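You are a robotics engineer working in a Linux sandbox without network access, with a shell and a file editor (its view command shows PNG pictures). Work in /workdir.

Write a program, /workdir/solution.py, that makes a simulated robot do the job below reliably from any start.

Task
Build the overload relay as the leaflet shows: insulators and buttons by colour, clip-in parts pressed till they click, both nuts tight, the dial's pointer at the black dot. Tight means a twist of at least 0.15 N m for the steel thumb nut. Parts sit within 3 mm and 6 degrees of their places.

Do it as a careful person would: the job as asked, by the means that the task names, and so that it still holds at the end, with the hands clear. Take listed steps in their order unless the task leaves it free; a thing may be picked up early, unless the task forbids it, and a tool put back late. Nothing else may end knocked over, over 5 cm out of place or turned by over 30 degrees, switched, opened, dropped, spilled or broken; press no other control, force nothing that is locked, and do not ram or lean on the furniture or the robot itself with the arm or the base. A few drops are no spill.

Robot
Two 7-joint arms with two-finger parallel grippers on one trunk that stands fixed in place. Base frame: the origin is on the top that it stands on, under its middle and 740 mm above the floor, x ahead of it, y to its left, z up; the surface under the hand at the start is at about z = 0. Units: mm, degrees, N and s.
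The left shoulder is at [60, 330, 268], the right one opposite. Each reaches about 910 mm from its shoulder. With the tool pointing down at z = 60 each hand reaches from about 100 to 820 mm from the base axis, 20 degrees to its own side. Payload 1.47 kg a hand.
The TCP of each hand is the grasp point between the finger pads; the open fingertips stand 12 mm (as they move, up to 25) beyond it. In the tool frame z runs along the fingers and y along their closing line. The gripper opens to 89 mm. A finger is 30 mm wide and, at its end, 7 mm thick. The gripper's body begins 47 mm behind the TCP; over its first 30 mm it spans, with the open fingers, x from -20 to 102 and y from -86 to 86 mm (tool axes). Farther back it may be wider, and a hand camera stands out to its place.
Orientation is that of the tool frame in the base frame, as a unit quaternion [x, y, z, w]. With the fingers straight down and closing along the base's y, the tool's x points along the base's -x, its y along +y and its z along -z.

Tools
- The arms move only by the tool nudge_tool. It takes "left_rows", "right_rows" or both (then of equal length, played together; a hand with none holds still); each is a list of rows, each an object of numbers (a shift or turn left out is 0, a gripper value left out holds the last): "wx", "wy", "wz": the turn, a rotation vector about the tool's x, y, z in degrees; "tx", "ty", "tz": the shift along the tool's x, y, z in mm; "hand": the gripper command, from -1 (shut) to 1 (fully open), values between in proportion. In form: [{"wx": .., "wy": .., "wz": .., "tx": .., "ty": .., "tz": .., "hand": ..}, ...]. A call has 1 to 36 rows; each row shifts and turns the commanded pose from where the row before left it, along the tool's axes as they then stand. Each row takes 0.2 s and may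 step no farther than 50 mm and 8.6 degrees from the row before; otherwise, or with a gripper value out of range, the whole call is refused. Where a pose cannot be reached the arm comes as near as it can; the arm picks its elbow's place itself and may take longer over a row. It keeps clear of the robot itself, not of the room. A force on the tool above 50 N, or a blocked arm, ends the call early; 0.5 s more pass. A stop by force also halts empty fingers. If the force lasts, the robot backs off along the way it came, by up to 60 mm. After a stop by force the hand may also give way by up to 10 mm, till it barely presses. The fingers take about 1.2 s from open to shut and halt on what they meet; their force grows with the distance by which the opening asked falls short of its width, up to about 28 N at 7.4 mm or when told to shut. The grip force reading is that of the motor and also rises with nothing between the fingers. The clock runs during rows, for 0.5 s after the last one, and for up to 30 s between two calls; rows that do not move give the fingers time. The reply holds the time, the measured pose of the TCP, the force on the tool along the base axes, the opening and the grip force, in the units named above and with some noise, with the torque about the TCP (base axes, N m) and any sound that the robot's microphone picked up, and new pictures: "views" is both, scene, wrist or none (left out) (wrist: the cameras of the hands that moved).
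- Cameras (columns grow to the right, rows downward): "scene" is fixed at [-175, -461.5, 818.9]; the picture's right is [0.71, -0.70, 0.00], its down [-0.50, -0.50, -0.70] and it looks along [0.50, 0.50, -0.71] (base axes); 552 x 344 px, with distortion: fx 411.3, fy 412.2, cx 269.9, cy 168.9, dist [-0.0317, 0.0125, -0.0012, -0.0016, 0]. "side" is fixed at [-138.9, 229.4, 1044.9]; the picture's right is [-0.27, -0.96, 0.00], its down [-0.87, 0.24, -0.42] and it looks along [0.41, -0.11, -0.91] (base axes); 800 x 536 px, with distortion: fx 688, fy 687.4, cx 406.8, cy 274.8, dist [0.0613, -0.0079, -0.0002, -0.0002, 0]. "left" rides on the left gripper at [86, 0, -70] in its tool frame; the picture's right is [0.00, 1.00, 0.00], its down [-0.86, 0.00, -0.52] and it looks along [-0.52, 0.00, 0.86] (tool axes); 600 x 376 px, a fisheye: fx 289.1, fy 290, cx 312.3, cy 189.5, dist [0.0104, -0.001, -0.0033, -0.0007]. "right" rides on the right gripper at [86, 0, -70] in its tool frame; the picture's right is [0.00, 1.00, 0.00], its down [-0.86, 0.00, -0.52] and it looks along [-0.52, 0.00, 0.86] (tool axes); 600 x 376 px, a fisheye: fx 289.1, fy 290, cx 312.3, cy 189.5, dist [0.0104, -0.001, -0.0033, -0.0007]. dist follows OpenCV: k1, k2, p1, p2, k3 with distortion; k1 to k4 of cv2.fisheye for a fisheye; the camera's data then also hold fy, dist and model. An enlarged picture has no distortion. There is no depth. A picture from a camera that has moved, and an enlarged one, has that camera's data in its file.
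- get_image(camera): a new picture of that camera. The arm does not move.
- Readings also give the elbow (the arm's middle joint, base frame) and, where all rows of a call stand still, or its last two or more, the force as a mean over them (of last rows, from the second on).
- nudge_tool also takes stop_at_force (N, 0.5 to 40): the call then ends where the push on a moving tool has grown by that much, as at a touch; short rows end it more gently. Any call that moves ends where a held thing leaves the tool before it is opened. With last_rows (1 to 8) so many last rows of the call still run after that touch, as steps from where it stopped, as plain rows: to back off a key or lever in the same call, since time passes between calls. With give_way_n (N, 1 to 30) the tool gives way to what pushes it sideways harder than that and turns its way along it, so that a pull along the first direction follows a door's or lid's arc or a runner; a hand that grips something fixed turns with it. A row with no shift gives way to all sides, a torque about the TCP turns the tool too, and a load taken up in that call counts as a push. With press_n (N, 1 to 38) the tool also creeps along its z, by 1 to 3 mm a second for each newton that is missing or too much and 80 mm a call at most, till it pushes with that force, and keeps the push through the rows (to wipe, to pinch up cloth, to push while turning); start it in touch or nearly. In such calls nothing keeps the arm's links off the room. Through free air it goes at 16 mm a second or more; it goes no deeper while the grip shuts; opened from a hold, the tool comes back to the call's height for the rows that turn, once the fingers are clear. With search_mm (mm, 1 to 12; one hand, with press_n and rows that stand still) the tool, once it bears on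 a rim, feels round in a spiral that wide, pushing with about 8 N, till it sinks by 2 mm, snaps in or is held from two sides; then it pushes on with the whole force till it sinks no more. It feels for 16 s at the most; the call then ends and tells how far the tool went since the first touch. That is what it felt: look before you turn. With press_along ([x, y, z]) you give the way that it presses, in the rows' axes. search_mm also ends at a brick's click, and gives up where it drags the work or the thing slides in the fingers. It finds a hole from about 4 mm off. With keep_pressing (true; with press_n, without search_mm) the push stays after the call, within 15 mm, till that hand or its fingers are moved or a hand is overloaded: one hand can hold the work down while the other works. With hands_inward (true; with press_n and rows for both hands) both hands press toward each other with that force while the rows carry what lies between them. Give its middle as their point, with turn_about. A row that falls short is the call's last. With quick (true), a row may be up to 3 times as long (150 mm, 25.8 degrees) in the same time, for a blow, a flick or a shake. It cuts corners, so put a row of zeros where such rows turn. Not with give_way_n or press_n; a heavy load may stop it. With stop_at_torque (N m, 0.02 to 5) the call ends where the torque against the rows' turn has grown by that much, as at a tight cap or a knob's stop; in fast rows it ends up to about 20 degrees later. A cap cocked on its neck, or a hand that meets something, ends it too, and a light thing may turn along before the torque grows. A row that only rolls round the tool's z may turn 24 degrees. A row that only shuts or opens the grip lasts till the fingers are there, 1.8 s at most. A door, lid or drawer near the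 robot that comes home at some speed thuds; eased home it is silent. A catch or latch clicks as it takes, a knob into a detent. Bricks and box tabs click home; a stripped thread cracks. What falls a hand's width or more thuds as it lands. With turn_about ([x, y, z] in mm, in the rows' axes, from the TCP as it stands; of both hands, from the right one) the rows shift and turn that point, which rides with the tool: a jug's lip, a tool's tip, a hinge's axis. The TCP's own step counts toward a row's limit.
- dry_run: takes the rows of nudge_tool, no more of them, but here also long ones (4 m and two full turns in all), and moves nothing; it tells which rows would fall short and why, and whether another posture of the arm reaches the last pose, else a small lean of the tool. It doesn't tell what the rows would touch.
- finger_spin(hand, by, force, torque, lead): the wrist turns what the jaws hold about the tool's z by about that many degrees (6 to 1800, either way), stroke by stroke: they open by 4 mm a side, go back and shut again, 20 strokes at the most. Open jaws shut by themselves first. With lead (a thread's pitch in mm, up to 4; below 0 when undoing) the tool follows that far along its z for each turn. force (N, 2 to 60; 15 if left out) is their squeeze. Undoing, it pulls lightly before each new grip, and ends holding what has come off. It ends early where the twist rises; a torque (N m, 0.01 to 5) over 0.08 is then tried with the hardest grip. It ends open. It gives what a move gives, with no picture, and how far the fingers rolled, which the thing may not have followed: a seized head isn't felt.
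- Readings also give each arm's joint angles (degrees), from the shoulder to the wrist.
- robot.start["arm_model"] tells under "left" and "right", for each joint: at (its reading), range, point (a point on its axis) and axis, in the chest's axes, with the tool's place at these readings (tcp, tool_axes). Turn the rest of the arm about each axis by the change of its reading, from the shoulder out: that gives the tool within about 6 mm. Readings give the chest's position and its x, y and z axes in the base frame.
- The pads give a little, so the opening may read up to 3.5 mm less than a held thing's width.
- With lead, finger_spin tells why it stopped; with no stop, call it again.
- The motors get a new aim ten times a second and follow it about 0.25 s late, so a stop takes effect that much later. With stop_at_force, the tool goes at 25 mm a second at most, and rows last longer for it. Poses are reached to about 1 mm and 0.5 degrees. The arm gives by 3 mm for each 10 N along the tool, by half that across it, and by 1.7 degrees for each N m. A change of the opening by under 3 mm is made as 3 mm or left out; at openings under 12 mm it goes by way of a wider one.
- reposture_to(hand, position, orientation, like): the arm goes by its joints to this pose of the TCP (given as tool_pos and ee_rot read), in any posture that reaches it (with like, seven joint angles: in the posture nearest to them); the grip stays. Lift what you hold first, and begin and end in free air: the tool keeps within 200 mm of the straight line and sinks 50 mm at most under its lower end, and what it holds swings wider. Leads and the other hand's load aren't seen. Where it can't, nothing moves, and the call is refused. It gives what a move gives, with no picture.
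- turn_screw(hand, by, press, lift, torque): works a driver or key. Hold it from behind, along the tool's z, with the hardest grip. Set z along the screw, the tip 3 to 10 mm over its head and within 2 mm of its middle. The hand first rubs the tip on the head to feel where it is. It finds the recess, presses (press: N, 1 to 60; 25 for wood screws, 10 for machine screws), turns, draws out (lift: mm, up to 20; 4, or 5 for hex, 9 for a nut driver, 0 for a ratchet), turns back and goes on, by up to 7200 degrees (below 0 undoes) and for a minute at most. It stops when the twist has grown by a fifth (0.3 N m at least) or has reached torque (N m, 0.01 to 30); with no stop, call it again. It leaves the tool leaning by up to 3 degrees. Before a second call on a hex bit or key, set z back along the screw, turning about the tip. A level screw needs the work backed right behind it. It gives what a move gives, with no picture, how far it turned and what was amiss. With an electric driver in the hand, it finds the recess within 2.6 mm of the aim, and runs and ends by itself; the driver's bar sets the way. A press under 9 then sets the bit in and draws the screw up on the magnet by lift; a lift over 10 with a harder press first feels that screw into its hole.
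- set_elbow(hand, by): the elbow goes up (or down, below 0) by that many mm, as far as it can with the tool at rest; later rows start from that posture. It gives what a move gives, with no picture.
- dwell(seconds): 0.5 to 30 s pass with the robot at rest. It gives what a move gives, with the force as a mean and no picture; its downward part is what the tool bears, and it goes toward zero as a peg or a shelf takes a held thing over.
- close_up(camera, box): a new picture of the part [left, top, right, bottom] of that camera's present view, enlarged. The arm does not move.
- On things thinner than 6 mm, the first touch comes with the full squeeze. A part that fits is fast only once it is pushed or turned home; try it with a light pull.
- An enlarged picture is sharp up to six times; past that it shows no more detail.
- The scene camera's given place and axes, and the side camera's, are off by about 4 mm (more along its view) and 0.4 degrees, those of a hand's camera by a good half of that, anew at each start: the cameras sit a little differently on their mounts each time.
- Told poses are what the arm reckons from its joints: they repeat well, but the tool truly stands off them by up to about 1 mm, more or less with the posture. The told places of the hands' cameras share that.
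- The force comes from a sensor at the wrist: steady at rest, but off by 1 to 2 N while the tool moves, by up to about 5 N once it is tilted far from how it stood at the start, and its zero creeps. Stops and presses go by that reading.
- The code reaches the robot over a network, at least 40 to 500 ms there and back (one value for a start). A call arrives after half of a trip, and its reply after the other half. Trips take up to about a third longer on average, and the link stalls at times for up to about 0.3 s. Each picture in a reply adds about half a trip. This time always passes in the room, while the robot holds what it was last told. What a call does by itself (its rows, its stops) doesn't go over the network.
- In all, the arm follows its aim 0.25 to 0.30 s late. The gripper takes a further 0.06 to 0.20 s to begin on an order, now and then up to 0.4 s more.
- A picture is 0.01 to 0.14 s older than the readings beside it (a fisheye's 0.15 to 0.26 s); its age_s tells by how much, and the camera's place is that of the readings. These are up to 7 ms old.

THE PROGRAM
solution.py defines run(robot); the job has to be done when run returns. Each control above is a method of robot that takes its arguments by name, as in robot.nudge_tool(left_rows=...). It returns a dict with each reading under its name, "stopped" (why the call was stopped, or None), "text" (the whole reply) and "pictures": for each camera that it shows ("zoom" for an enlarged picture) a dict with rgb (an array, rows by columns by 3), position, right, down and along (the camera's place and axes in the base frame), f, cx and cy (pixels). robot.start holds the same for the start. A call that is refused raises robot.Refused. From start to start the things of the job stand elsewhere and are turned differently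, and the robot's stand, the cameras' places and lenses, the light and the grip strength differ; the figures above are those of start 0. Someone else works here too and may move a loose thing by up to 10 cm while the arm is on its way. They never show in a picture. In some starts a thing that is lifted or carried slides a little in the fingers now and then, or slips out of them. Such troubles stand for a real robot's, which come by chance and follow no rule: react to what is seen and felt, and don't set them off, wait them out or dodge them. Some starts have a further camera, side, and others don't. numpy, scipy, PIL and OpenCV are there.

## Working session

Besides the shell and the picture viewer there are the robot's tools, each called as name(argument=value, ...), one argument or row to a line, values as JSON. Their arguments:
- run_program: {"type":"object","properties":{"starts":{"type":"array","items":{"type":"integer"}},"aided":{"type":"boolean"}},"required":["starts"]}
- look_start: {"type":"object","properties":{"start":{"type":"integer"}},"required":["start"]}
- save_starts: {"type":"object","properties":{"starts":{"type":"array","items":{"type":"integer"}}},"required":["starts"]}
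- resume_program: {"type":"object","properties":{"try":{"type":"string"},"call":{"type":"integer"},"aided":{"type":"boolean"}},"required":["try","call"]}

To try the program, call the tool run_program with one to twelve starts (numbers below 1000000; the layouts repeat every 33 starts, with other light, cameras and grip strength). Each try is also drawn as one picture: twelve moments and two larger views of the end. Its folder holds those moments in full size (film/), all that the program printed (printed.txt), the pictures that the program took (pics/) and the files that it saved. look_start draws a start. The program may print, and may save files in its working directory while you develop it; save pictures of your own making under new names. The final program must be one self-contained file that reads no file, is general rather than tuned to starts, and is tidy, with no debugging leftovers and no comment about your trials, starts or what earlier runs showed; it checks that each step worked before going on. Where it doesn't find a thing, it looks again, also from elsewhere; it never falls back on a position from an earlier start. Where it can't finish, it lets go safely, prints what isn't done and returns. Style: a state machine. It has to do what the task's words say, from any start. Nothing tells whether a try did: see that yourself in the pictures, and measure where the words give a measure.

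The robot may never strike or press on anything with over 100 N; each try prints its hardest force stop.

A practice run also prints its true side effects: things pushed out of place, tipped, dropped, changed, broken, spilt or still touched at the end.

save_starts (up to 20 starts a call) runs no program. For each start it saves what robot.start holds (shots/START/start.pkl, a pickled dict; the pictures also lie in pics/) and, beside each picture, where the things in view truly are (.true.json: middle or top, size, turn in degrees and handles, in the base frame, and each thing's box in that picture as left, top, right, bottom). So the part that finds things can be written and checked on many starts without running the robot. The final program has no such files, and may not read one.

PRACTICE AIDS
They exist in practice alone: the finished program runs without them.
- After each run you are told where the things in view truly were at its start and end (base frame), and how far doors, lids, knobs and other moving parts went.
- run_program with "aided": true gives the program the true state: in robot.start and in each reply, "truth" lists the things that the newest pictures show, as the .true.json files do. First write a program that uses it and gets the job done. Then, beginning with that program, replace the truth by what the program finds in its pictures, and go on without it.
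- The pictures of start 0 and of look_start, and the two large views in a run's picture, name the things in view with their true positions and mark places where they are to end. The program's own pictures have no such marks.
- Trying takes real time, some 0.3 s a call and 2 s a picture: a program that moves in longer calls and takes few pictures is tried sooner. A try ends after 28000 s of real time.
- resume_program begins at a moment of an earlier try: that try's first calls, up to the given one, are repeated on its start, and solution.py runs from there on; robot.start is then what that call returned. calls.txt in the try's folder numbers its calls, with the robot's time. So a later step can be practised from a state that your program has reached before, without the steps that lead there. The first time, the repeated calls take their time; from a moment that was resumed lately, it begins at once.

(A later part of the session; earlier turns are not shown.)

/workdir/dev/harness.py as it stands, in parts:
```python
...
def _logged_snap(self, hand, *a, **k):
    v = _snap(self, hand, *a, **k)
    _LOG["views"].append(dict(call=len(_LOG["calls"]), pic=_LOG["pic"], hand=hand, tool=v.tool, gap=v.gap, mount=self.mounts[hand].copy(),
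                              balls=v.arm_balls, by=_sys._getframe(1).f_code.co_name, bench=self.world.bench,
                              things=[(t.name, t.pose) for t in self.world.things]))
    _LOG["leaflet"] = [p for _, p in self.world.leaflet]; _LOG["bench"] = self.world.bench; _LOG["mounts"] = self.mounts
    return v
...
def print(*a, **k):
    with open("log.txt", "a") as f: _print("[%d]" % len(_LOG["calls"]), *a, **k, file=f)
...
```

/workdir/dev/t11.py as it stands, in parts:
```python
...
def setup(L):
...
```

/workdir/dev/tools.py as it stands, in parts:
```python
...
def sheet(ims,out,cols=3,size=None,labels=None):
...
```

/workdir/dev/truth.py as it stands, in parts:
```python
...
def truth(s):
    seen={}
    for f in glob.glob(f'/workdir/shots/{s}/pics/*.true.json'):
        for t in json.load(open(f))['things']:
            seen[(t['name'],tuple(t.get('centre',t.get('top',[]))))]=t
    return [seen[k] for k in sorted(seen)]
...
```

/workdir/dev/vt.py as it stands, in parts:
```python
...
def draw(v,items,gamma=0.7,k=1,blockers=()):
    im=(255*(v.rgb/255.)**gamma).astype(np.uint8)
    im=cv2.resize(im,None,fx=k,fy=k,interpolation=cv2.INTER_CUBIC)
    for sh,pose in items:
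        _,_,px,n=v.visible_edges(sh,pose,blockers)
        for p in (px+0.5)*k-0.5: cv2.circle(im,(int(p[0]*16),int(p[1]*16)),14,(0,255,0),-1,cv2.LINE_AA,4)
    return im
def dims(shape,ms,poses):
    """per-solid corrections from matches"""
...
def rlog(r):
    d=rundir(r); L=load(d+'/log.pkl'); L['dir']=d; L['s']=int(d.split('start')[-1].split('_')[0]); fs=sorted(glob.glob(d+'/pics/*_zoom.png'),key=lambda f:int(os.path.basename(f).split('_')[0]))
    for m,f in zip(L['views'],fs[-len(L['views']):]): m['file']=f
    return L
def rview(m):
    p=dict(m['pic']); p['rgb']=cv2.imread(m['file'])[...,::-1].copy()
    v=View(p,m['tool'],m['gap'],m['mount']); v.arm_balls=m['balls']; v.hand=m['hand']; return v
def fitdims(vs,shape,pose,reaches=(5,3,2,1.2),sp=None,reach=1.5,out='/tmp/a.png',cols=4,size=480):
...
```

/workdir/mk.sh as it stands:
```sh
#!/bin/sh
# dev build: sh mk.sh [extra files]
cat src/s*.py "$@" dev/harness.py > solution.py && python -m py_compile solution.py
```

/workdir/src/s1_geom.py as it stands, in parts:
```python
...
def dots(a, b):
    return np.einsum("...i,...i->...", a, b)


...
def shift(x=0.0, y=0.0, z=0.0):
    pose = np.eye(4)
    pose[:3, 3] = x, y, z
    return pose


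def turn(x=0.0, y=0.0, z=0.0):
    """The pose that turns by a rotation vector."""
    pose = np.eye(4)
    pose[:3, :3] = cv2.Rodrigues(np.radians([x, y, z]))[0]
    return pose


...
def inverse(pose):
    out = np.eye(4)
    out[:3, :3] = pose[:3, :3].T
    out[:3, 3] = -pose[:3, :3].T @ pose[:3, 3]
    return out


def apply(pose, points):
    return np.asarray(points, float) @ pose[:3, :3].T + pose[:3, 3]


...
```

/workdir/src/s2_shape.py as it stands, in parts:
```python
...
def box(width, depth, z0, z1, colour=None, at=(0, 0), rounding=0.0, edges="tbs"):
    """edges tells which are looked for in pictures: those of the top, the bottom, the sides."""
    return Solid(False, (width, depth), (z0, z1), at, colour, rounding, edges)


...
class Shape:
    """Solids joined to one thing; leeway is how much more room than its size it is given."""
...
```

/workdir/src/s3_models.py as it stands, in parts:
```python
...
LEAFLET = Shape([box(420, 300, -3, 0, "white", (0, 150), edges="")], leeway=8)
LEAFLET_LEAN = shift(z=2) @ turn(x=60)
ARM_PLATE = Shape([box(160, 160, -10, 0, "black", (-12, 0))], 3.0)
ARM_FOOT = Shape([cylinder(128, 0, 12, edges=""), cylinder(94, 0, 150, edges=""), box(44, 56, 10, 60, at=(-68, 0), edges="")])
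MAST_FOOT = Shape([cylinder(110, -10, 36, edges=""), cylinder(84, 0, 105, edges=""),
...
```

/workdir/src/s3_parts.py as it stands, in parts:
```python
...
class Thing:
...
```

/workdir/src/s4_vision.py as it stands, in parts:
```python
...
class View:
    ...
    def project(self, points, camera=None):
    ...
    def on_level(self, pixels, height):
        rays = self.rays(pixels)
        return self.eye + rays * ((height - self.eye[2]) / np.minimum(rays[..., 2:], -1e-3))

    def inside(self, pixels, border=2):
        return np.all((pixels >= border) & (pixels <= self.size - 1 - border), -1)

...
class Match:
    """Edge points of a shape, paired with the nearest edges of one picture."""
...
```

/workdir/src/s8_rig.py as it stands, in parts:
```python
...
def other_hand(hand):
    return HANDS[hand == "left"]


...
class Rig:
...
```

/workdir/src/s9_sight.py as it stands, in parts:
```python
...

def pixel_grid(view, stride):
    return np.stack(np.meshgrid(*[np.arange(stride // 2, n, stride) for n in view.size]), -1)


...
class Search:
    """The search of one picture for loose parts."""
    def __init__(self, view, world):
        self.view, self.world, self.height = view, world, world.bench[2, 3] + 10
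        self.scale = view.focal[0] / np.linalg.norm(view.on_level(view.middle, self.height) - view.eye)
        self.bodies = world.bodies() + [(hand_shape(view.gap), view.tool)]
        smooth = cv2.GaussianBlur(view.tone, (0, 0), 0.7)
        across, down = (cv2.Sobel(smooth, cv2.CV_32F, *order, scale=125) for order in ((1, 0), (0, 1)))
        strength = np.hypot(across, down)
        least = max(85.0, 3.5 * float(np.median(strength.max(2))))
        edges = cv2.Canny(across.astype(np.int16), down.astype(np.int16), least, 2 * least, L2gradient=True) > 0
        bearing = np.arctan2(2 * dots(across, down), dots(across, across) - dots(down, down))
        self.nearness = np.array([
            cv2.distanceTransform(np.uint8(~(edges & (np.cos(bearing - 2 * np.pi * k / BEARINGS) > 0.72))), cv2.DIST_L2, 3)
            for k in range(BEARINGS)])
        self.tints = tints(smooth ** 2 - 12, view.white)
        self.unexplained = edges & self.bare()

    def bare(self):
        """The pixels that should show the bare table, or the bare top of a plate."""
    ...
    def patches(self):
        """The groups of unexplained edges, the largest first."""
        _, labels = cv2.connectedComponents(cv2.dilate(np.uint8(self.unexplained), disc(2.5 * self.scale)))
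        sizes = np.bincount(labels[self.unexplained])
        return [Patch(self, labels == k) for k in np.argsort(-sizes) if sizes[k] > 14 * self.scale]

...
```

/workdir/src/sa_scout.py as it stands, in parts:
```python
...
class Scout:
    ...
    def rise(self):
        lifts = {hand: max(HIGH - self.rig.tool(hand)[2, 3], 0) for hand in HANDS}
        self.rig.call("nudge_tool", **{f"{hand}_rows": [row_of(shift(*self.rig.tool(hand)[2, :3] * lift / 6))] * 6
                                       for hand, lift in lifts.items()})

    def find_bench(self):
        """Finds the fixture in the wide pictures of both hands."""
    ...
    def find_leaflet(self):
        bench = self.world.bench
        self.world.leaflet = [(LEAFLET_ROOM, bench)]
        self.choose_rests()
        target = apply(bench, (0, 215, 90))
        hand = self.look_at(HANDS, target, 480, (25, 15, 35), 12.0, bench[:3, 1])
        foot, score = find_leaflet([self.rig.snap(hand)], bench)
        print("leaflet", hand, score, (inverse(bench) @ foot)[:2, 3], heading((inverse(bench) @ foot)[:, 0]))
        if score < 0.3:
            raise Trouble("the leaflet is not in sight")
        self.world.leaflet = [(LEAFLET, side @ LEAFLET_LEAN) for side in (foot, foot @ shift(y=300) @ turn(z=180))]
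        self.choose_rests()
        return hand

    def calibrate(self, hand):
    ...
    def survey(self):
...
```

View /tmp/b.png

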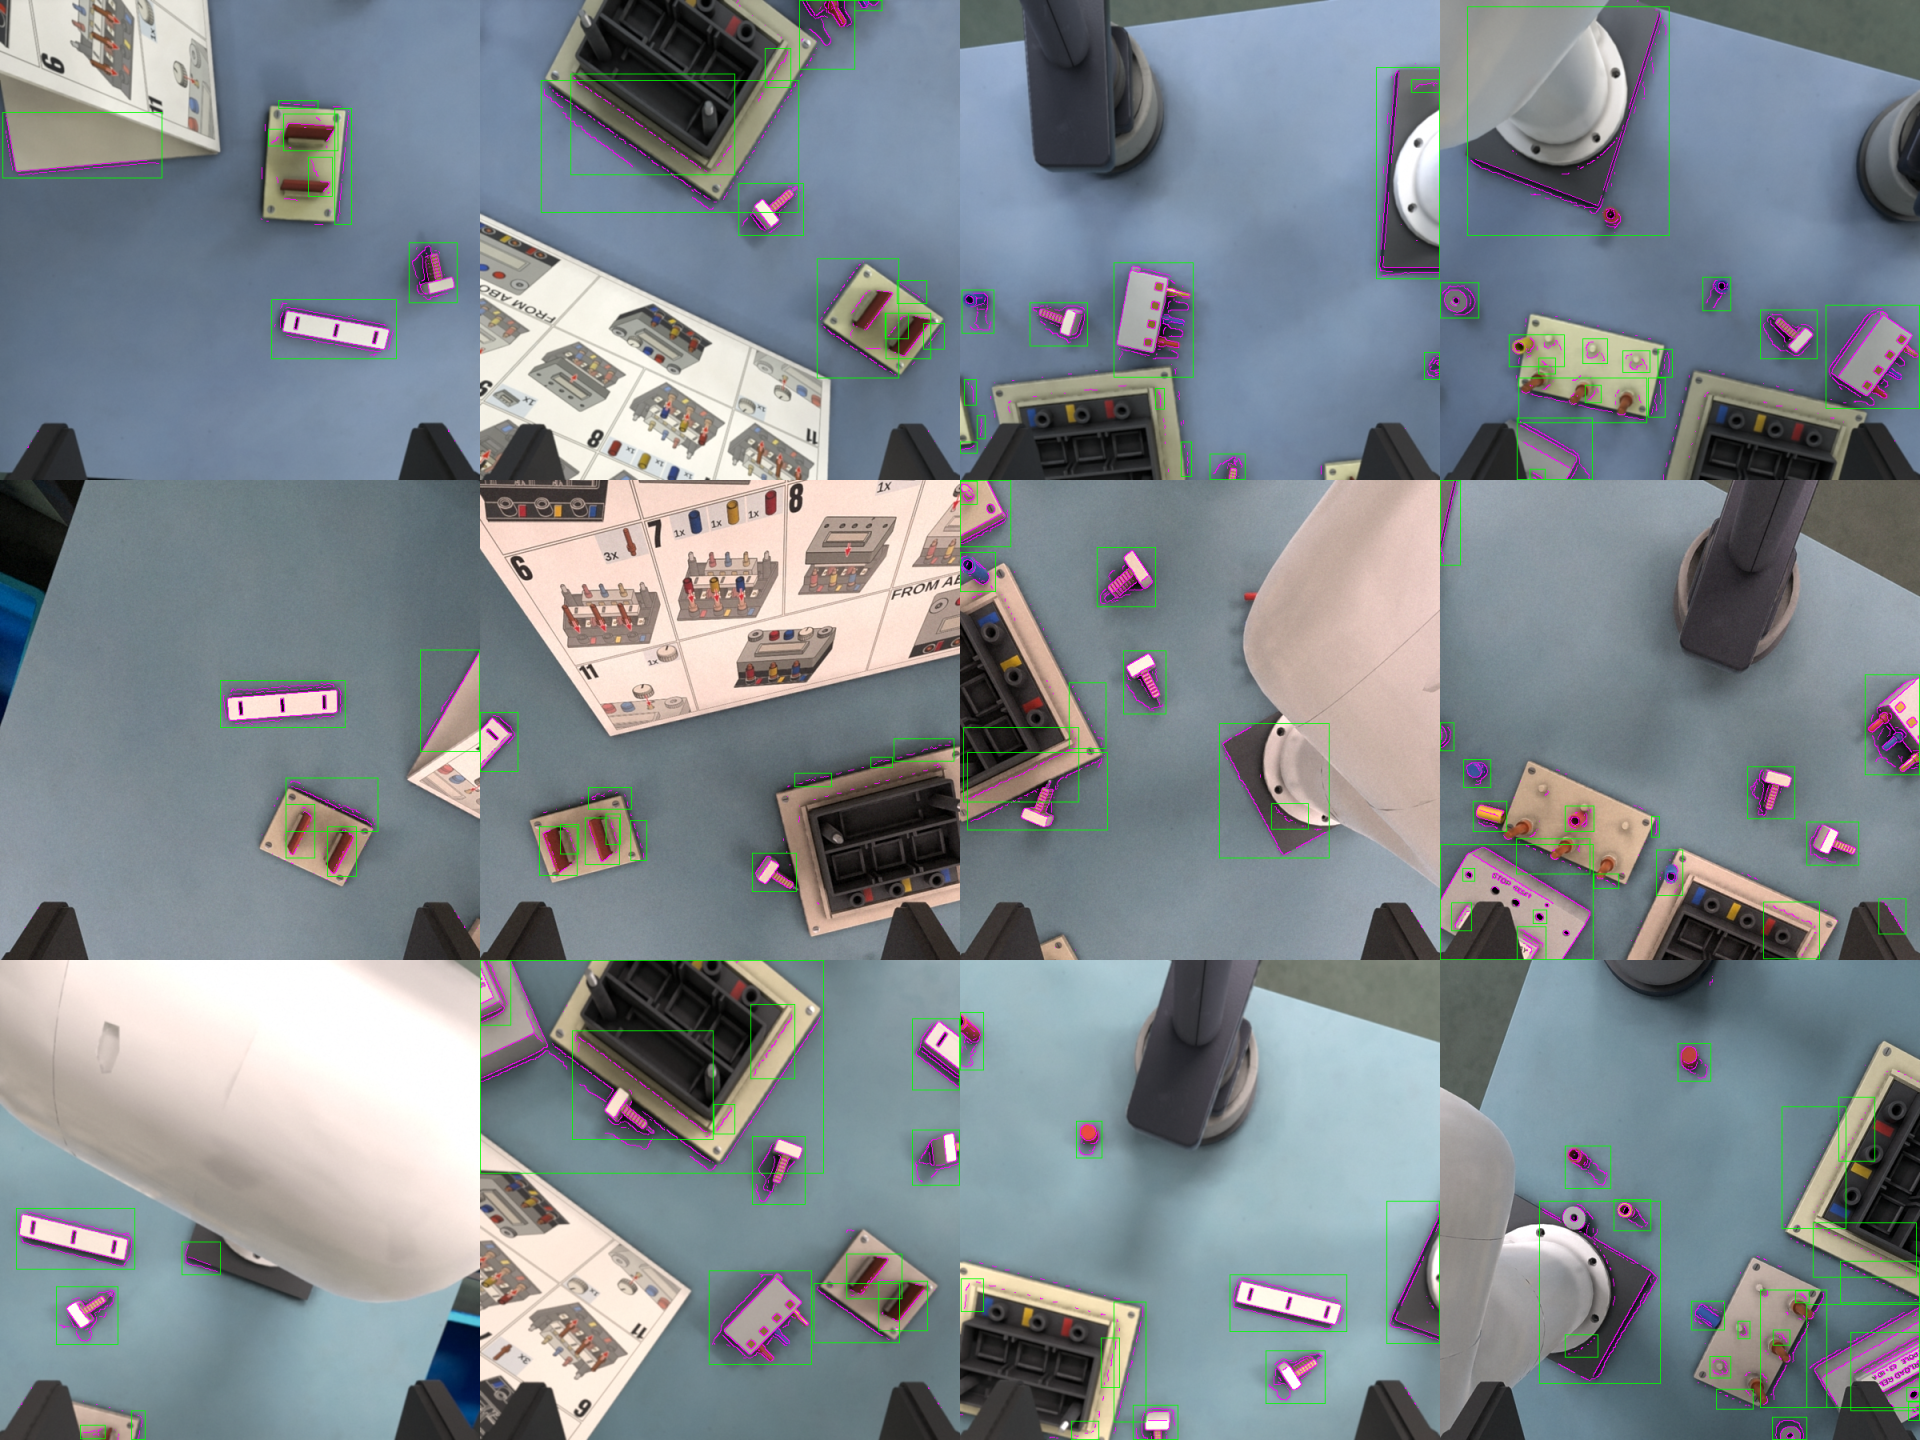

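```bash
cd /workdir/dev && cat > t12.py <<'EOF'
from t11 import *
L=rlog('../runs/009_start17'); W,white=setup(L)
vs=[rview(m) for m in L['views'] if m['by']=='survey']
foot=L['leaflet'][0]@inverse(LEAFLET_LEAN)
print(apply(inverse(foot),vs[1].on_level(np.array([16,171])*600/480,L['bench'][2,3])))
ims=[]
for d in ('009_start17','009_start12','009_start6','009_start9','009_start30'):
    L=rlog('../runs/'+d); W,white=setup(L)
    vs=[rview(m) for m in L['views'] if m['by']=='survey']
    for sh,pose in W.robot_plates:
        SH=Shape([box(166,166,-1,0,'black',(-12,0),edges='t')],3.)
        use=[v for v in vs if v.inside(v.project(pose[:3,3]))]
        if use: 
            print(d,pose[:3,3].round(),L['bench'][2,3].round(1),end=' '); dims(SH,[Match(v,SH,pose,[(ARM_FOOT,pose)],8) for v in use],[pose]*len(use))
            ims+=[draw(use[0],[(sh,pose)])]
sheet(ims[:6],'/tmp/b.png',3,480)
EOF
python t12.py
```

```text
[-205.23389888  187.11900586   -2.57372031]
009_start17 [ 60. 330.   0.] -7.6 0 box black size [165.49 166.31] z [-1.    0.06] at [-13.02   0.65] n 183 good 0.01
009_start17 [  60. -330.    0.] -7.6 0 box black size [162.31 165.17] z [-1.   -0.56] at [-13.47  -1.65] n 168 good 0.06
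009_start12 [ 60. 330.   0.] -1.1 0 box black size [166.04 164.9 ] z [-1.   -0.51] at [-12.07  -0.71] n 96 good 0.02
009_start12 [  60. -330.    0.] -1.1 0 box black size [164.25 165.04] z [-1.   -0.17] at [-15.52  -1.9 ] n 143 good 0.02
009_start6 [ 60. 330.   0.] -8.0 0 box black size [163.91 166.  ] z [-1.  -0.3] at [-16.19  -0.  ] n 181 good 0.04
009_start6 [  60. -330.    0.] -8.0 0 box black size [165.73 166.  ] z [-1.   -0.26] at [-11.46   0.04] n 61 good 0.16
009_start9 [ 60. 330.   0.] -9.3 0 box black size [163.97 164.8 ] z [-1.   -0.53] at [-12.54   2.4 ] n 176 good 0.04
009_start9 [  60. -330.    0.] -9.3 0 box black size [166.   165.25] z [-1.   -0.26] at [-12.     1.81] n 112 good 0.05
009_start30 [ 60. 330.   0.] -1.2 0 box black size [158.56 165.64] z [-1.   -2.68] at [-13.75   0.95] n 268 good 0.12
009_start30 [  60. -330.    0.] -1.2 0 box black size [158.76 166.47] z [-1.   -3.16] at [-12.78   0.57] n 261 good 0.10
```

View /tmp/b.png

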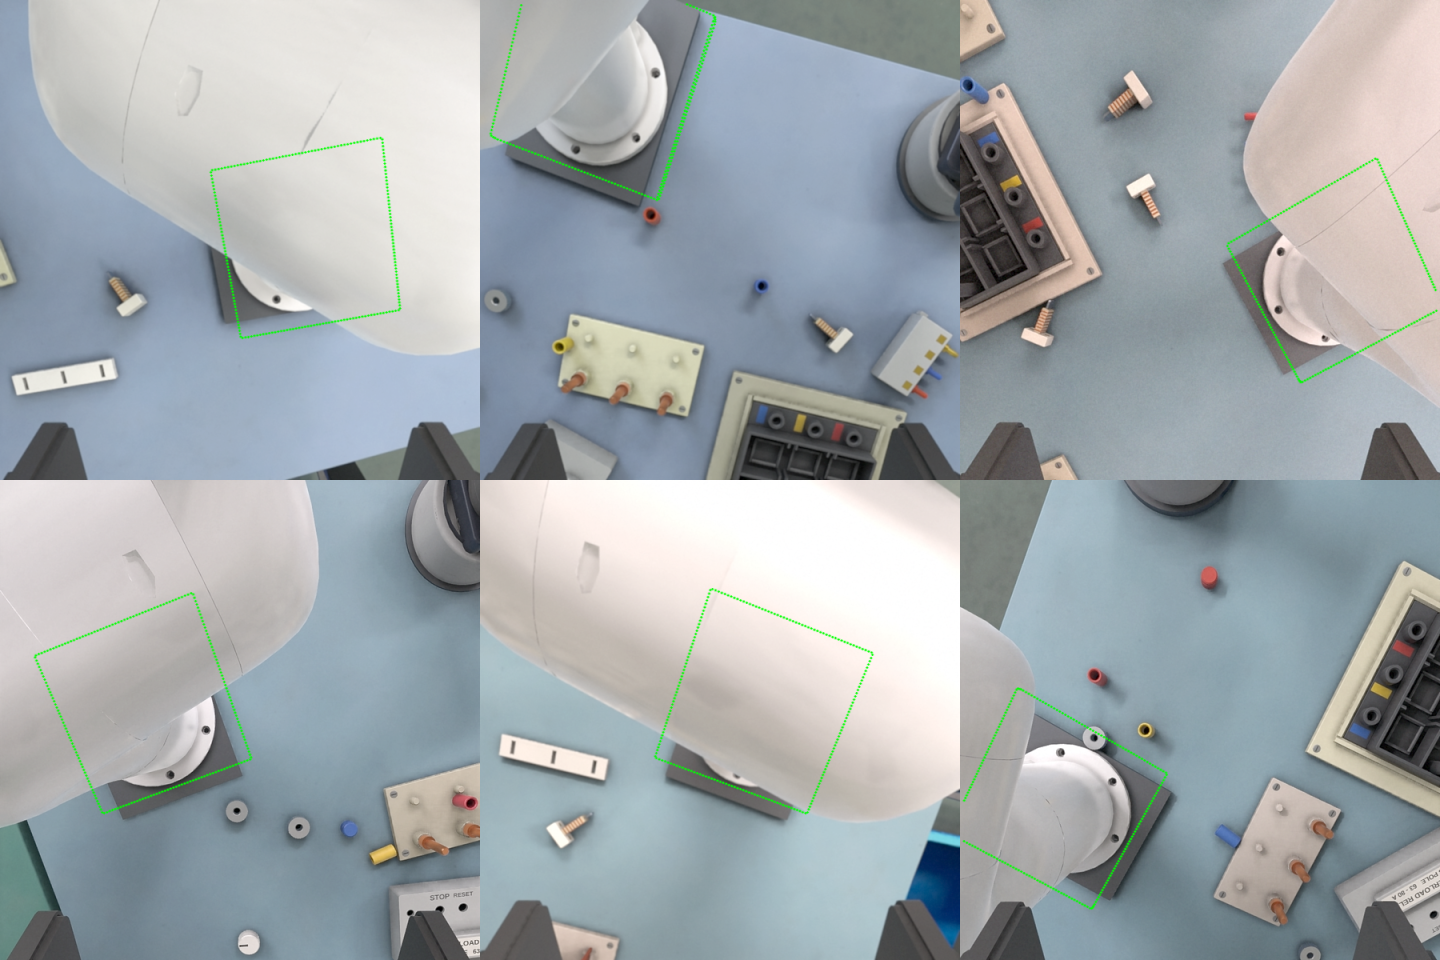

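```bash
cd /workdir && python - <<'EOF'
p='src/s3_models.py'; s=open(p).read()
s=s.replace('box(160, 160, -10, 0, "black", (-12, 0))','box(160, 140, -10, 0, "black")')
s=s.replace('''LEAFLET_LEAN = shift(z=2) @ turn(x=60)
''','''LEAFLET_LEAN = shift(z=2) @ turn(x=60)
LEAFLET_PROP = LEAFLET_LEAN @ shift(y=300) @ turn(x=-142)
''')
open(p,'w').write(s)
p='src/sa_scout.py'; s=open(p).read()
s=s.replace('[(LEAFLET, side @ LEAFLET_LEAN) for side in (foot, foot @ shift(y=300) @ turn(z=180))]','[(LEAFLET, foot @ LEAFLET_LEAN), (LEAFLET, foot @ LEAFLET_PROP)]')
open(p,'w').write(s)
p='dev/t11.py'; s=open(p).read()
s=s.replace('[(LEAFLET, side @ LEAFLET_LEAN) for side in (foot, foot @ shift(y=300) @ turn(z=180))]','[(LEAFLET, foot @ LEAFLET_LEAN), (LEAFLET, foot @ LEAFLET_PROP)]')
open(p,'w').write(s)
p='src/s9_sight.py'; s=open(p).read()
a=s.index('        across, down = (cv2.Sobel'); b=s.index('        self.nearness')
s=s[:a]+'''        edges, bearing = edges_of(smooth, 85)
'''+s[b:]
s=s.replace('''        self.unexplained = edges & self.bare()
''','''        without_shadows = smooth - 0.8 * smooth.mean(2, keepdims=True)
        self.unexplained = edges_of(without_shadows, 70)[0] & self.bare()
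''')
s=s.replace('''def pixel_grid''','''def edges_of(image, least):
    """The pixels on edges, and twice the angle of the edges' normals."""
    across, down = (cv2.Sobel(image, cv2.CV_32F, *order, scale=125) for order in ((1, 0), (0, 1)))
    least = max(least, 3.0 * float(np.median(np.hypot(across, down)[::4, ::4].max(2))))
    edges = cv2.Canny(across.astype(np.int16), down.astype(np.int16), least, 2 * least, L2gradient=True) > 0
    return edges, np.arctan2(2 * dots(across, down), dots(across, across) - dots(down, down))


def pixel_grid''')
open(p,'w').write(s)
EOF
cat > dev/t12.py <<'EOF'
from t11 import *
ims=[]
for d in ('009_start17','009_start12','009_start6'):
    L=rlog('../runs/'+d); W,white=setup(L); n=0
    B=W.bench
    W.things=[Thing(KINDS[0],B@shift(-290+u,82,8),1) for u in (-22,22)]+[Thing(KINDS[4],B@shift(195+u,-38,8),1) for u in (-44,0,44)]
    for m in [m for m in L['views'] if m['by']=='survey']:
        v=rview(m); v.white=white[m['hand']]; t=time.time(); S=Search(v,W); P=S.patches(); n+=len(P)
        im=v.rgb.copy(); im[S.unexplained]=(255,0,255)
        for p in P: cv2.rectangle(im,p.low,p.high,(0,255,0),1)
        ims.append(im)
    print(d,n,time.time()-t)
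sheet(ims[1:5]+ims[9:13]+ims[15:16]+ims[18:21],'/tmp/b.png',4,480)
EOF
cd dev && python t12.py
```

```text
009_start17 66 0.16724276542663574
009_start12 73 0.16137051582336426
009_start6 79 0.1409618854522705
```

View /tmp/b.png

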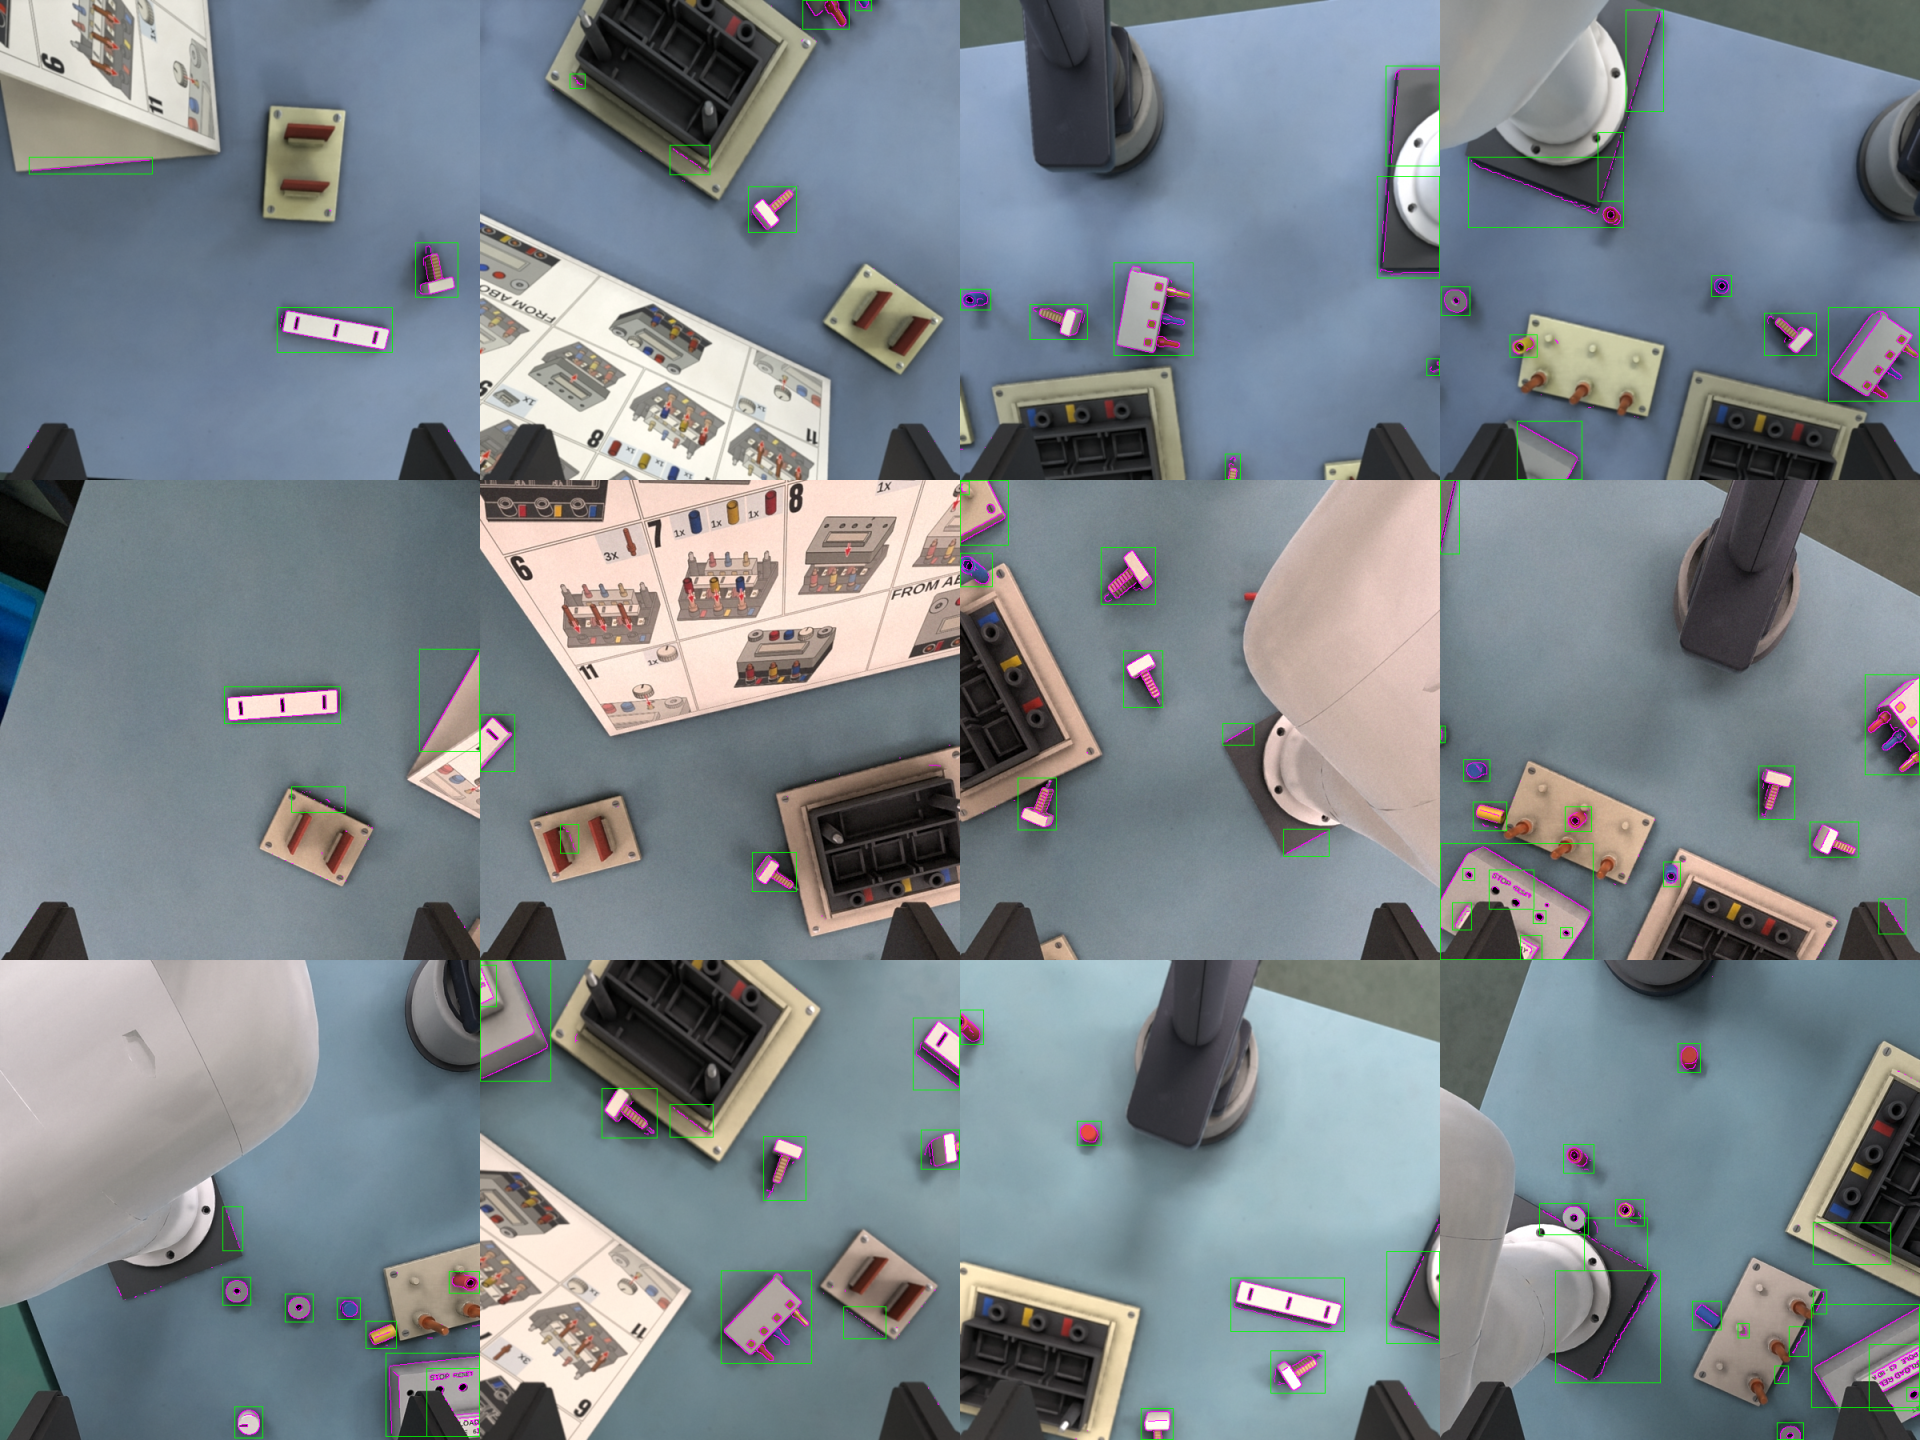

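```bash
cd /workdir/dev && cat > t13.py <<'EOF'
from t11 import *
def corner(d,k,px):
    L=rlog('../runs/'+d); v=[rview(m) for m in L['views'] if m['by']=='survey'][k]
    print(d,[v.on_level(np.array(p)*1.25,0).round().tolist() for p in px])
corner('009_start17',4,[(160,205),(221,12),(31,157)])
corner('009_start17',3,[(433,69),(421,270)])
corner('009_start12',3,[(265,263),(323,374)])
corner('009_start12',7,[(122,338),(241,294)])
corner('009_start6',4,[(211,311),(153,414)])
EOF
python t13.py
```

```text
009_start17 [[139.0, -263.0, 0.0], [-30.0, -262.0, 0.0], [140.0, -387.0, 0.0]]
009_start17 [[-31.0, 260.0, 0.0], [144.0, 264.0, 0.0]]
009_start12 [[139.0, 265.0, 0.0], [140.0, 393.0, 0.0]]
009_start12 [[139.0, -393.0, 0.0], [139.0, -265.0, 0.0]]
009_start6 [[141.0, -262.0, 0.0], [140.0, -385.0, 0.0]]
```

```bash
cd /workdir && python - <<'EOF'
p='src/s3_models.py'; s=open(p).read()
s=s.replace('box(160, 140, -10, 0, "black")','box(170, 132, -10, 0, "black", (-5, 0))')
s=s.replace('''LEAFLET_PROP = LEAFLET_LEAN @ shift(y=300) @ turn(x=-142)
''','''LEAFLET_FACES = (LEAFLET_LEAN, LEAFLET_LEAN @ shift(y=300) @ turn(x=-142), shift(z=3))
''')
open(p,'w').write(s)
for p in ('src/sa_scout.py','dev/t11.py'):
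    s=open(p).read()
    s=s.replace('[(LEAFLET, foot @ LEAFLET_LEAN), (LEAFLET, foot @ LEAFLET_PROP)]','[(LEAFLET, foot @ face) for face in LEAFLET_FACES]')
    open(p,'w').write(s)
EOF
cat > dev/e4.py <<'EOF'
def run(robot):
    rig = Rig(robot); scout = Scout(rig)
    scout.rise(); scout.find_bench(); hand = scout.find_leaflet()
    scout.calibrate(hand); scout.calibrate(other_hand(hand))
    B = rig.world.bench
    rig.world.things=[Thing(KINDS[0],B@shift(-290+u,82,8),1) for u in (-22,22)]+[Thing(KINDS[4],B@shift(195+u,-38,8),1) for u in (-44,0,44)]
    scout.survey()
EOF
sed -i 's/balls=v.arm_balls, by=/balls=v.arm_balls, white=v.white, by=/' dev/harness.py
sed -i "s/v.hand=m\['hand'\]; return v/v.hand=m['hand']; v.white=m.get('white'); return v/" dev/vt.py
sh mk.sh dev/e4.py
```

```text
(no output)
```

run_program(
  starts=[23,8,6,12],
  aided=true,
)

```text
start 23: the program ran to its end; ended at 141 s after 146 calls; force stops 0; side effects: none; picture: runs/011_start23/film.png
truly, at the start (base frame, mm): red insulator middle [440.0, -312.0, 9.0], turned 39.0 degrees; yellow insulator middle [331.0, -406.0, 9.0], turned 108.0 degrees; blue insulator middle [454.0, -145.0, 9.0], turned 10.0 degrees; red phase barrier middle [129.0, 157.0, 22.0], turned -49.0 degrees; red phase barrier middle [157.0, 124.0, 22.0], turned -49.0 degrees; white trip bar middle [-64.0, -68.0, 1.0], turned -45.0 degrees; grey relay cover middle [491.0, -252.0, 16.0], turned -50.0 degrees; bimetal heater middle [416.0, -75.0, 6.0], turned 146.0 degrees; copper pin middle [338.0, -273.0, 32.0], turned -49.0 degrees; bimetal heater middle [156.0, 29.0, 6.0], turned 106.0 degrees; copper pin middle [367.0, -306.0, 32.0], turned -49.0 degrees; bimetal heater middle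 [68.0, 54.0, 6.0], turned -58.0 degrees; copper pin middle [396.0, -340.0, 32.0], turned -49.0 degrees; grey contact block middle [85.0, -139.0, 9.0], turned 175.0 degrees; steel thumb nut middle [455.0, -356.0, 3.0], turned -48.0 degrees; steel thumb nut middle [364.0, -510.0, 3.0], turned 42.0 degrees
truly, at the end (base frame, mm): red insulator middle [440.0, -312.0, 9.0], turned 39.0 degrees; yellow insulator middle [331.0, -406.0, 9.0], turned 108.0 degrees; blue insulator middle [454.0, -145.0, 9.0], turned 10.0 degrees; red phase barrier middle [129.0, 157.0, 22.0], turned -49.0 degrees; red phase barrier middle [157.0, 124.0, 22.0], turned -49.0 degrees; white trip bar middle [-64.0, -68.0, 1.0], turned -45.0 degrees; grey relay cover middle [491.0, -252.0, 16.0], turned -50.0 degrees; bimetal heater middle [416.0, -75.0, 6.0], turned 146.0 degrees; copper pin middle [338.0, -273.0, 32.0], turned -49.0 degrees; bimetal heater middle [156.0, 29.0, 6.0], turned 106.0 degrees; copper pin middle [367.0, -306.0, 32.0], turned -49.0 degrees; bimetal heater middle [68.0, 54.0, 6.0], turned -58.0 degrees; copper pin middle [396.0, -340.0, 32.0], turned -49.0 degrees; grey contact block middle [85.0, -139.0, 9.0], turned 175.0 degrees; steel thumb nut middle [455.0, -356.0, 3.0], turned -48.0 degrees; steel thumb nut middle [364.0, -510.0, 3.0], turned 42.0 degrees

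start 8: the program ran to its end; ended at 147 s after 143 calls; force stops 0; side effects: none; picture: runs/011_start8/film.png
truly, at the start (base frame, mm): red insulator middle [166.0, -366.0, 11.0], turned -168.0 degrees; yellow insulator middle [114.0, -479.0, 11.0], turned 34.0 degrees; blue insulator middle [172.0, -314.0, 11.0], turned 171.0 degrees; red phase barrier middle [346.0, 103.0, 24.0], turned -84.0 degrees; red phase barrier middle [350.0, 59.0, 24.0], turned -84.0 degrees; white trip bar middle [346.0, -41.0, 3.0], turned 94.0 degrees; grey relay cover middle [382.0, -403.0, 18.0], turned -87.0 degrees; bimetal heater middle [164.0, -217.0, 8.0], turned -167.0 degrees; copper pin middle [273.0, -370.0, 34.0], turned -84.0 degrees; bimetal heater middle [286.0, -326.0, 8.0], turned -119.0 degrees; copper pin middle [278.0, -413.0, 34.0], turned -84.0 degrees; bimetal heater middle [145.0, -7.0, 8.0], turned -33.0 degrees; copper pin middle [282.0, -457.0, 34.0], turned -84.0 degrees; grey contact block middle [278.0, 186.0, 11.0], turned -152.0 degrees; steel thumb nut middle [34.0, -419.0, 5.0], turned 32.0 degrees; steel thumb nut middle [208.0, -613.0, 5.0], turned -71.0 degrees
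truly, at the end (base frame, mm): red insulator middle [166.0, -366.0, 11.0], turned -168.0 degrees; yellow insulator middle [114.0, -479.0, 11.0], turned 34.0 degrees; blue insulator middle [172.0, -314.0, 11.0], turned 171.0 degrees; red phase barrier middle [346.0, 103.0, 24.0], turned -84.0 degrees; red phase barrier middle [350.0, 59.0, 24.0], turned -84.0 degrees; white trip bar middle [346.0, -41.0, 3.0], turned 94.0 degrees; grey relay cover middle [382.0, -403.0, 18.0], turned -87.0 degrees; bimetal heater middle [164.0, -217.0, 8.0], turned -167.0 degrees; copper pin middle [273.0, -370.0, 34.0], turned -84.0 degrees; bimetal heater middle [286.0, -326.0, 8.0], turned -119.0 degrees; copper pin middle [278.0, -413.0, 34.0], turned -84.0 degrees; bimetal heater middle [145.0, -7.0, 8.0], turned -33.0 degrees; copper pin middle [282.0, -457.0, 34.0], turned -84.0 degrees; grey contact block middle [278.0, 186.0, 11.0], turned -152.0 degrees; steel thumb nut middle [34.0, -419.0, 5.0], turned 32.0 degrees; steel thumb nut middle [208.0, -613.0, 5.0], turned -71.0 degrees

start 6: the program ran to its end; ended at 191 s after 182 calls; force stops 0; side effects: none; picture: runs/011_start6/film.png
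truly, at the start (base frame, mm): red insulator middle [30.0, -205.0, 5.0], turned 47.0 degrees; yellow insulator middle [92.0, -224.0, 5.0], turned 7.0 degrees; blue insulator middle [211.0, -274.0, -1.0], turned 83.0 degrees; red phase barrier middle [359.0, 251.0, 18.0], turned -85.0 degrees; red phase barrier middle [363.0, 207.0, 18.0], turned -85.0 degrees; white trip bar middle [162.0, 157.0, -3.0], turned -83.0 degrees; grey relay cover middle [403.0, -230.0, 12.0], turned -118.0 degrees; bimetal heater middle [395.0, -53.0, 2.0], turned -177.0 degrees; copper pin middle [279.0, -221.0, 28.0], turned -85.0 degrees; bimetal heater middle [218.0, 195.0, 2.0], turned -127.0 degrees; copper pin middle [283.0, -265.0, 28.0], turned -85.0 degrees; bimetal heater middle [341.0, 80.0, 2.0], turned 111.0 degrees; copper pin middle [287.0, -308.0, 28.0], turned -85.0 degrees; grey contact block middle [457.0, 169.0, 5.0], turned 177.0 degrees; steel thumb nut middle [52.0, -255.0, -1.0], turned -22.0 degrees; steel thumb nut middle [350.0, -341.0, -1.0], turned -165.0 degrees
truly, at the end (base frame, mm): red insulator middle [30.0, -205.0, 5.0], turned 47.0 degrees; yellow insulator middle [92.0, -224.0, 5.0], turned 7.0 degrees; blue insulator middle [211.0, -274.0, -1.0], turned 83.0 degrees; red phase barrier middle [359.0, 251.0, 18.0], turned -85.0 degrees; red phase barrier middle [363.0, 207.0, 18.0], turned -85.0 degrees; white trip bar middle [162.0, 157.0, -3.0], turned -83.0 degrees; grey relay cover middle [403.0, -230.0, 12.0], turned -118.0 degrees; bimetal heater middle [395.0, -53.0, 2.0], turned -177.0 degrees; copper pin middle [279.0, -221.0, 28.0], turned -85.0 degrees; bimetal heater middle [218.0, 195.0, 2.0], turned -127.0 degrees; copper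 pin middle [283.0, -265.0, 28.0], turned -85.0 degrees; bimetal heater middle [341.0, 80.0, 2.0], turned 111.0 degrees; copper pin middle [287.0, -308.0, 28.0], turned -85.0 degrees; grey contact block middle [457.0, 169.0, 5.0], turned 177.0 degrees; steel thumb nut middle [52.0, -255.0, -1.0], turned -22.0 degrees; steel thumb nut middle [350.0, -341.0, -1.0], turned -165.0 degrees

start 12: the program ran to its end; ended at 134 s after 112 calls; force stops 0; side effects: none; picture: runs/011_start12/film.png
truly, at the start (base frame, mm): red insulator middle [236.0, -72.0, 19.0], turned 155.0 degrees; yellow insulator middle [264.0, -157.0, 5.0], turned 4.0 degrees; blue insulator middle [256.0, 32.0, 21.0], turned -112.0 degrees; red phase barrier middle [426.0, 421.0, 24.0], turned -95.0 degrees; red phase barrier middle [423.0, 377.0, 24.0], turned -95.0 degrees; white trip bar middle [534.0, 479.0, 3.0], turned -66.0 degrees; grey relay cover middle [358.0, -105.0, 18.0], turned 76.0 degrees; bimetal heater middle [321.0, 226.0, 8.0], turned -53.0 degrees; copper pin middle [268.0, -30.0, 34.0], turned -95.0 degrees; bimetal heater middle [150.0, 98.0, 8.0], turned 96.0 degrees; copper pin middle [264.0, -74.0, 34.0], turned -95.0 degrees; bimetal heater middle [173.0, 184.0, 8.0], turned 178.0 degrees; copper pin middle [261.0, -118.0, 34.0], turned -95.0 degrees; grey contact block middle [49.0, 201.0, 11.0], turned 62.0 degrees; steel thumb nut middle [207.0, -229.0, 5.0], turned 52.0 degrees; steel thumb nut middle [171.0, -282.0, 5.0], turned 110.0 degrees
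truly, at the end (base frame, mm): red insulator middle [236.0, -72.0, 19.0], turned 155.0 degrees; yellow insulator middle [264.0, -157.0, 5.0], turned 4.0 degrees; blue insulator middle [256.0, 32.0, 21.0], turned -112.0 degrees; red phase barrier middle [426.0, 421.0, 24.0], turned -95.0 degrees; red phase barrier middle [423.0, 377.0, 24.0], turned -95.0 degrees; white trip bar middle [534.0, 479.0, 3.0], turned -66.0 degrees; grey relay cover middle [358.0, -105.0, 18.0], turned 76.0 degrees; bimetal heater middle [321.0, 226.0, 8.0], turned -53.0 degrees; copper pin middle [268.0, -30.0, 34.0], turned -95.0 degrees; bimetal heater middle [150.0, 98.0, 8.0], turned 96.0 degrees; copper pin middle [264.0, -74.0, 34.0], turned -95.0 degrees; bimetal heater middle [173.0, 184.0, 8.0], turned 178.0 degrees; copper pin middle [261.0, -118.0, 34.0], turned -95.0 degrees; grey contact block middle [49.0, 201.0, 11.0], turned 62.0 degrees; steel thumb nut middle [207.0, -229.0, 5.0], turned 52.0 degrees; steel thumb nut middle [171.0, -282.0, 5.0], turned 110.0 degrees
```

```bash
cd /workdir/dev && grep -h "tile\|real" ../runs/011_start23/log.txt | tr '\n' ';' ; for s in 8 6 12; do tail -1 ../runs/011_start$s/log.txt; done; cat > t13.py <<'EOF'
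from t11 import *
ims=[];lab=[]
for s in (23,8,6,12):
    L=rlog('../runs/011_start%d'%s); T=truth(s)
    for i,m in enumerate(L['views']):
        if m['by']!='zoom': continue
        v=rview(m); c=v.on_level(v.middle,L['bench'][2,3]+10)
        if min(np.linalg.norm((c-t['centre'])[:2])-(70 if 'cover' in t['name'] else 30) for t in T)>0: ims.append(v.rgb[150:450,150:450]); lab.append('%d/%d'%(s,i))
print(len(ims))
sheet(ims[:84],'/tmp/a.png',12,150,lab)
EOF
python t13.py
```

```text
[36] tile [ 0.  5. 16.] 177.0;[54] tile [375. -70.  16.] 132.0;[70] tile [-350.   55.   16.] 125.0;[80] tile [-200. -245.   16.] 83.0;[88] tile [375. 230.  16.] 52.0;[104] tile [ 150. -295.   16.] 31.0;[114] tile [  0. 155.  16.] 24.0;[131] tile [-450.  230.   16.] 23.0;[136] tile [-425. -170.   16.] 22.0;[146] real 132 s, cpu 10 s, calls 146, pictures 90;[143] real 130 s, cpu 9 s, calls 143, pictures 85
[182] real 171 s, cpu 11 s, calls 182, pictures 120
[112] real 114 s, cpu 8 s, calls 112, pictures 67
265
```

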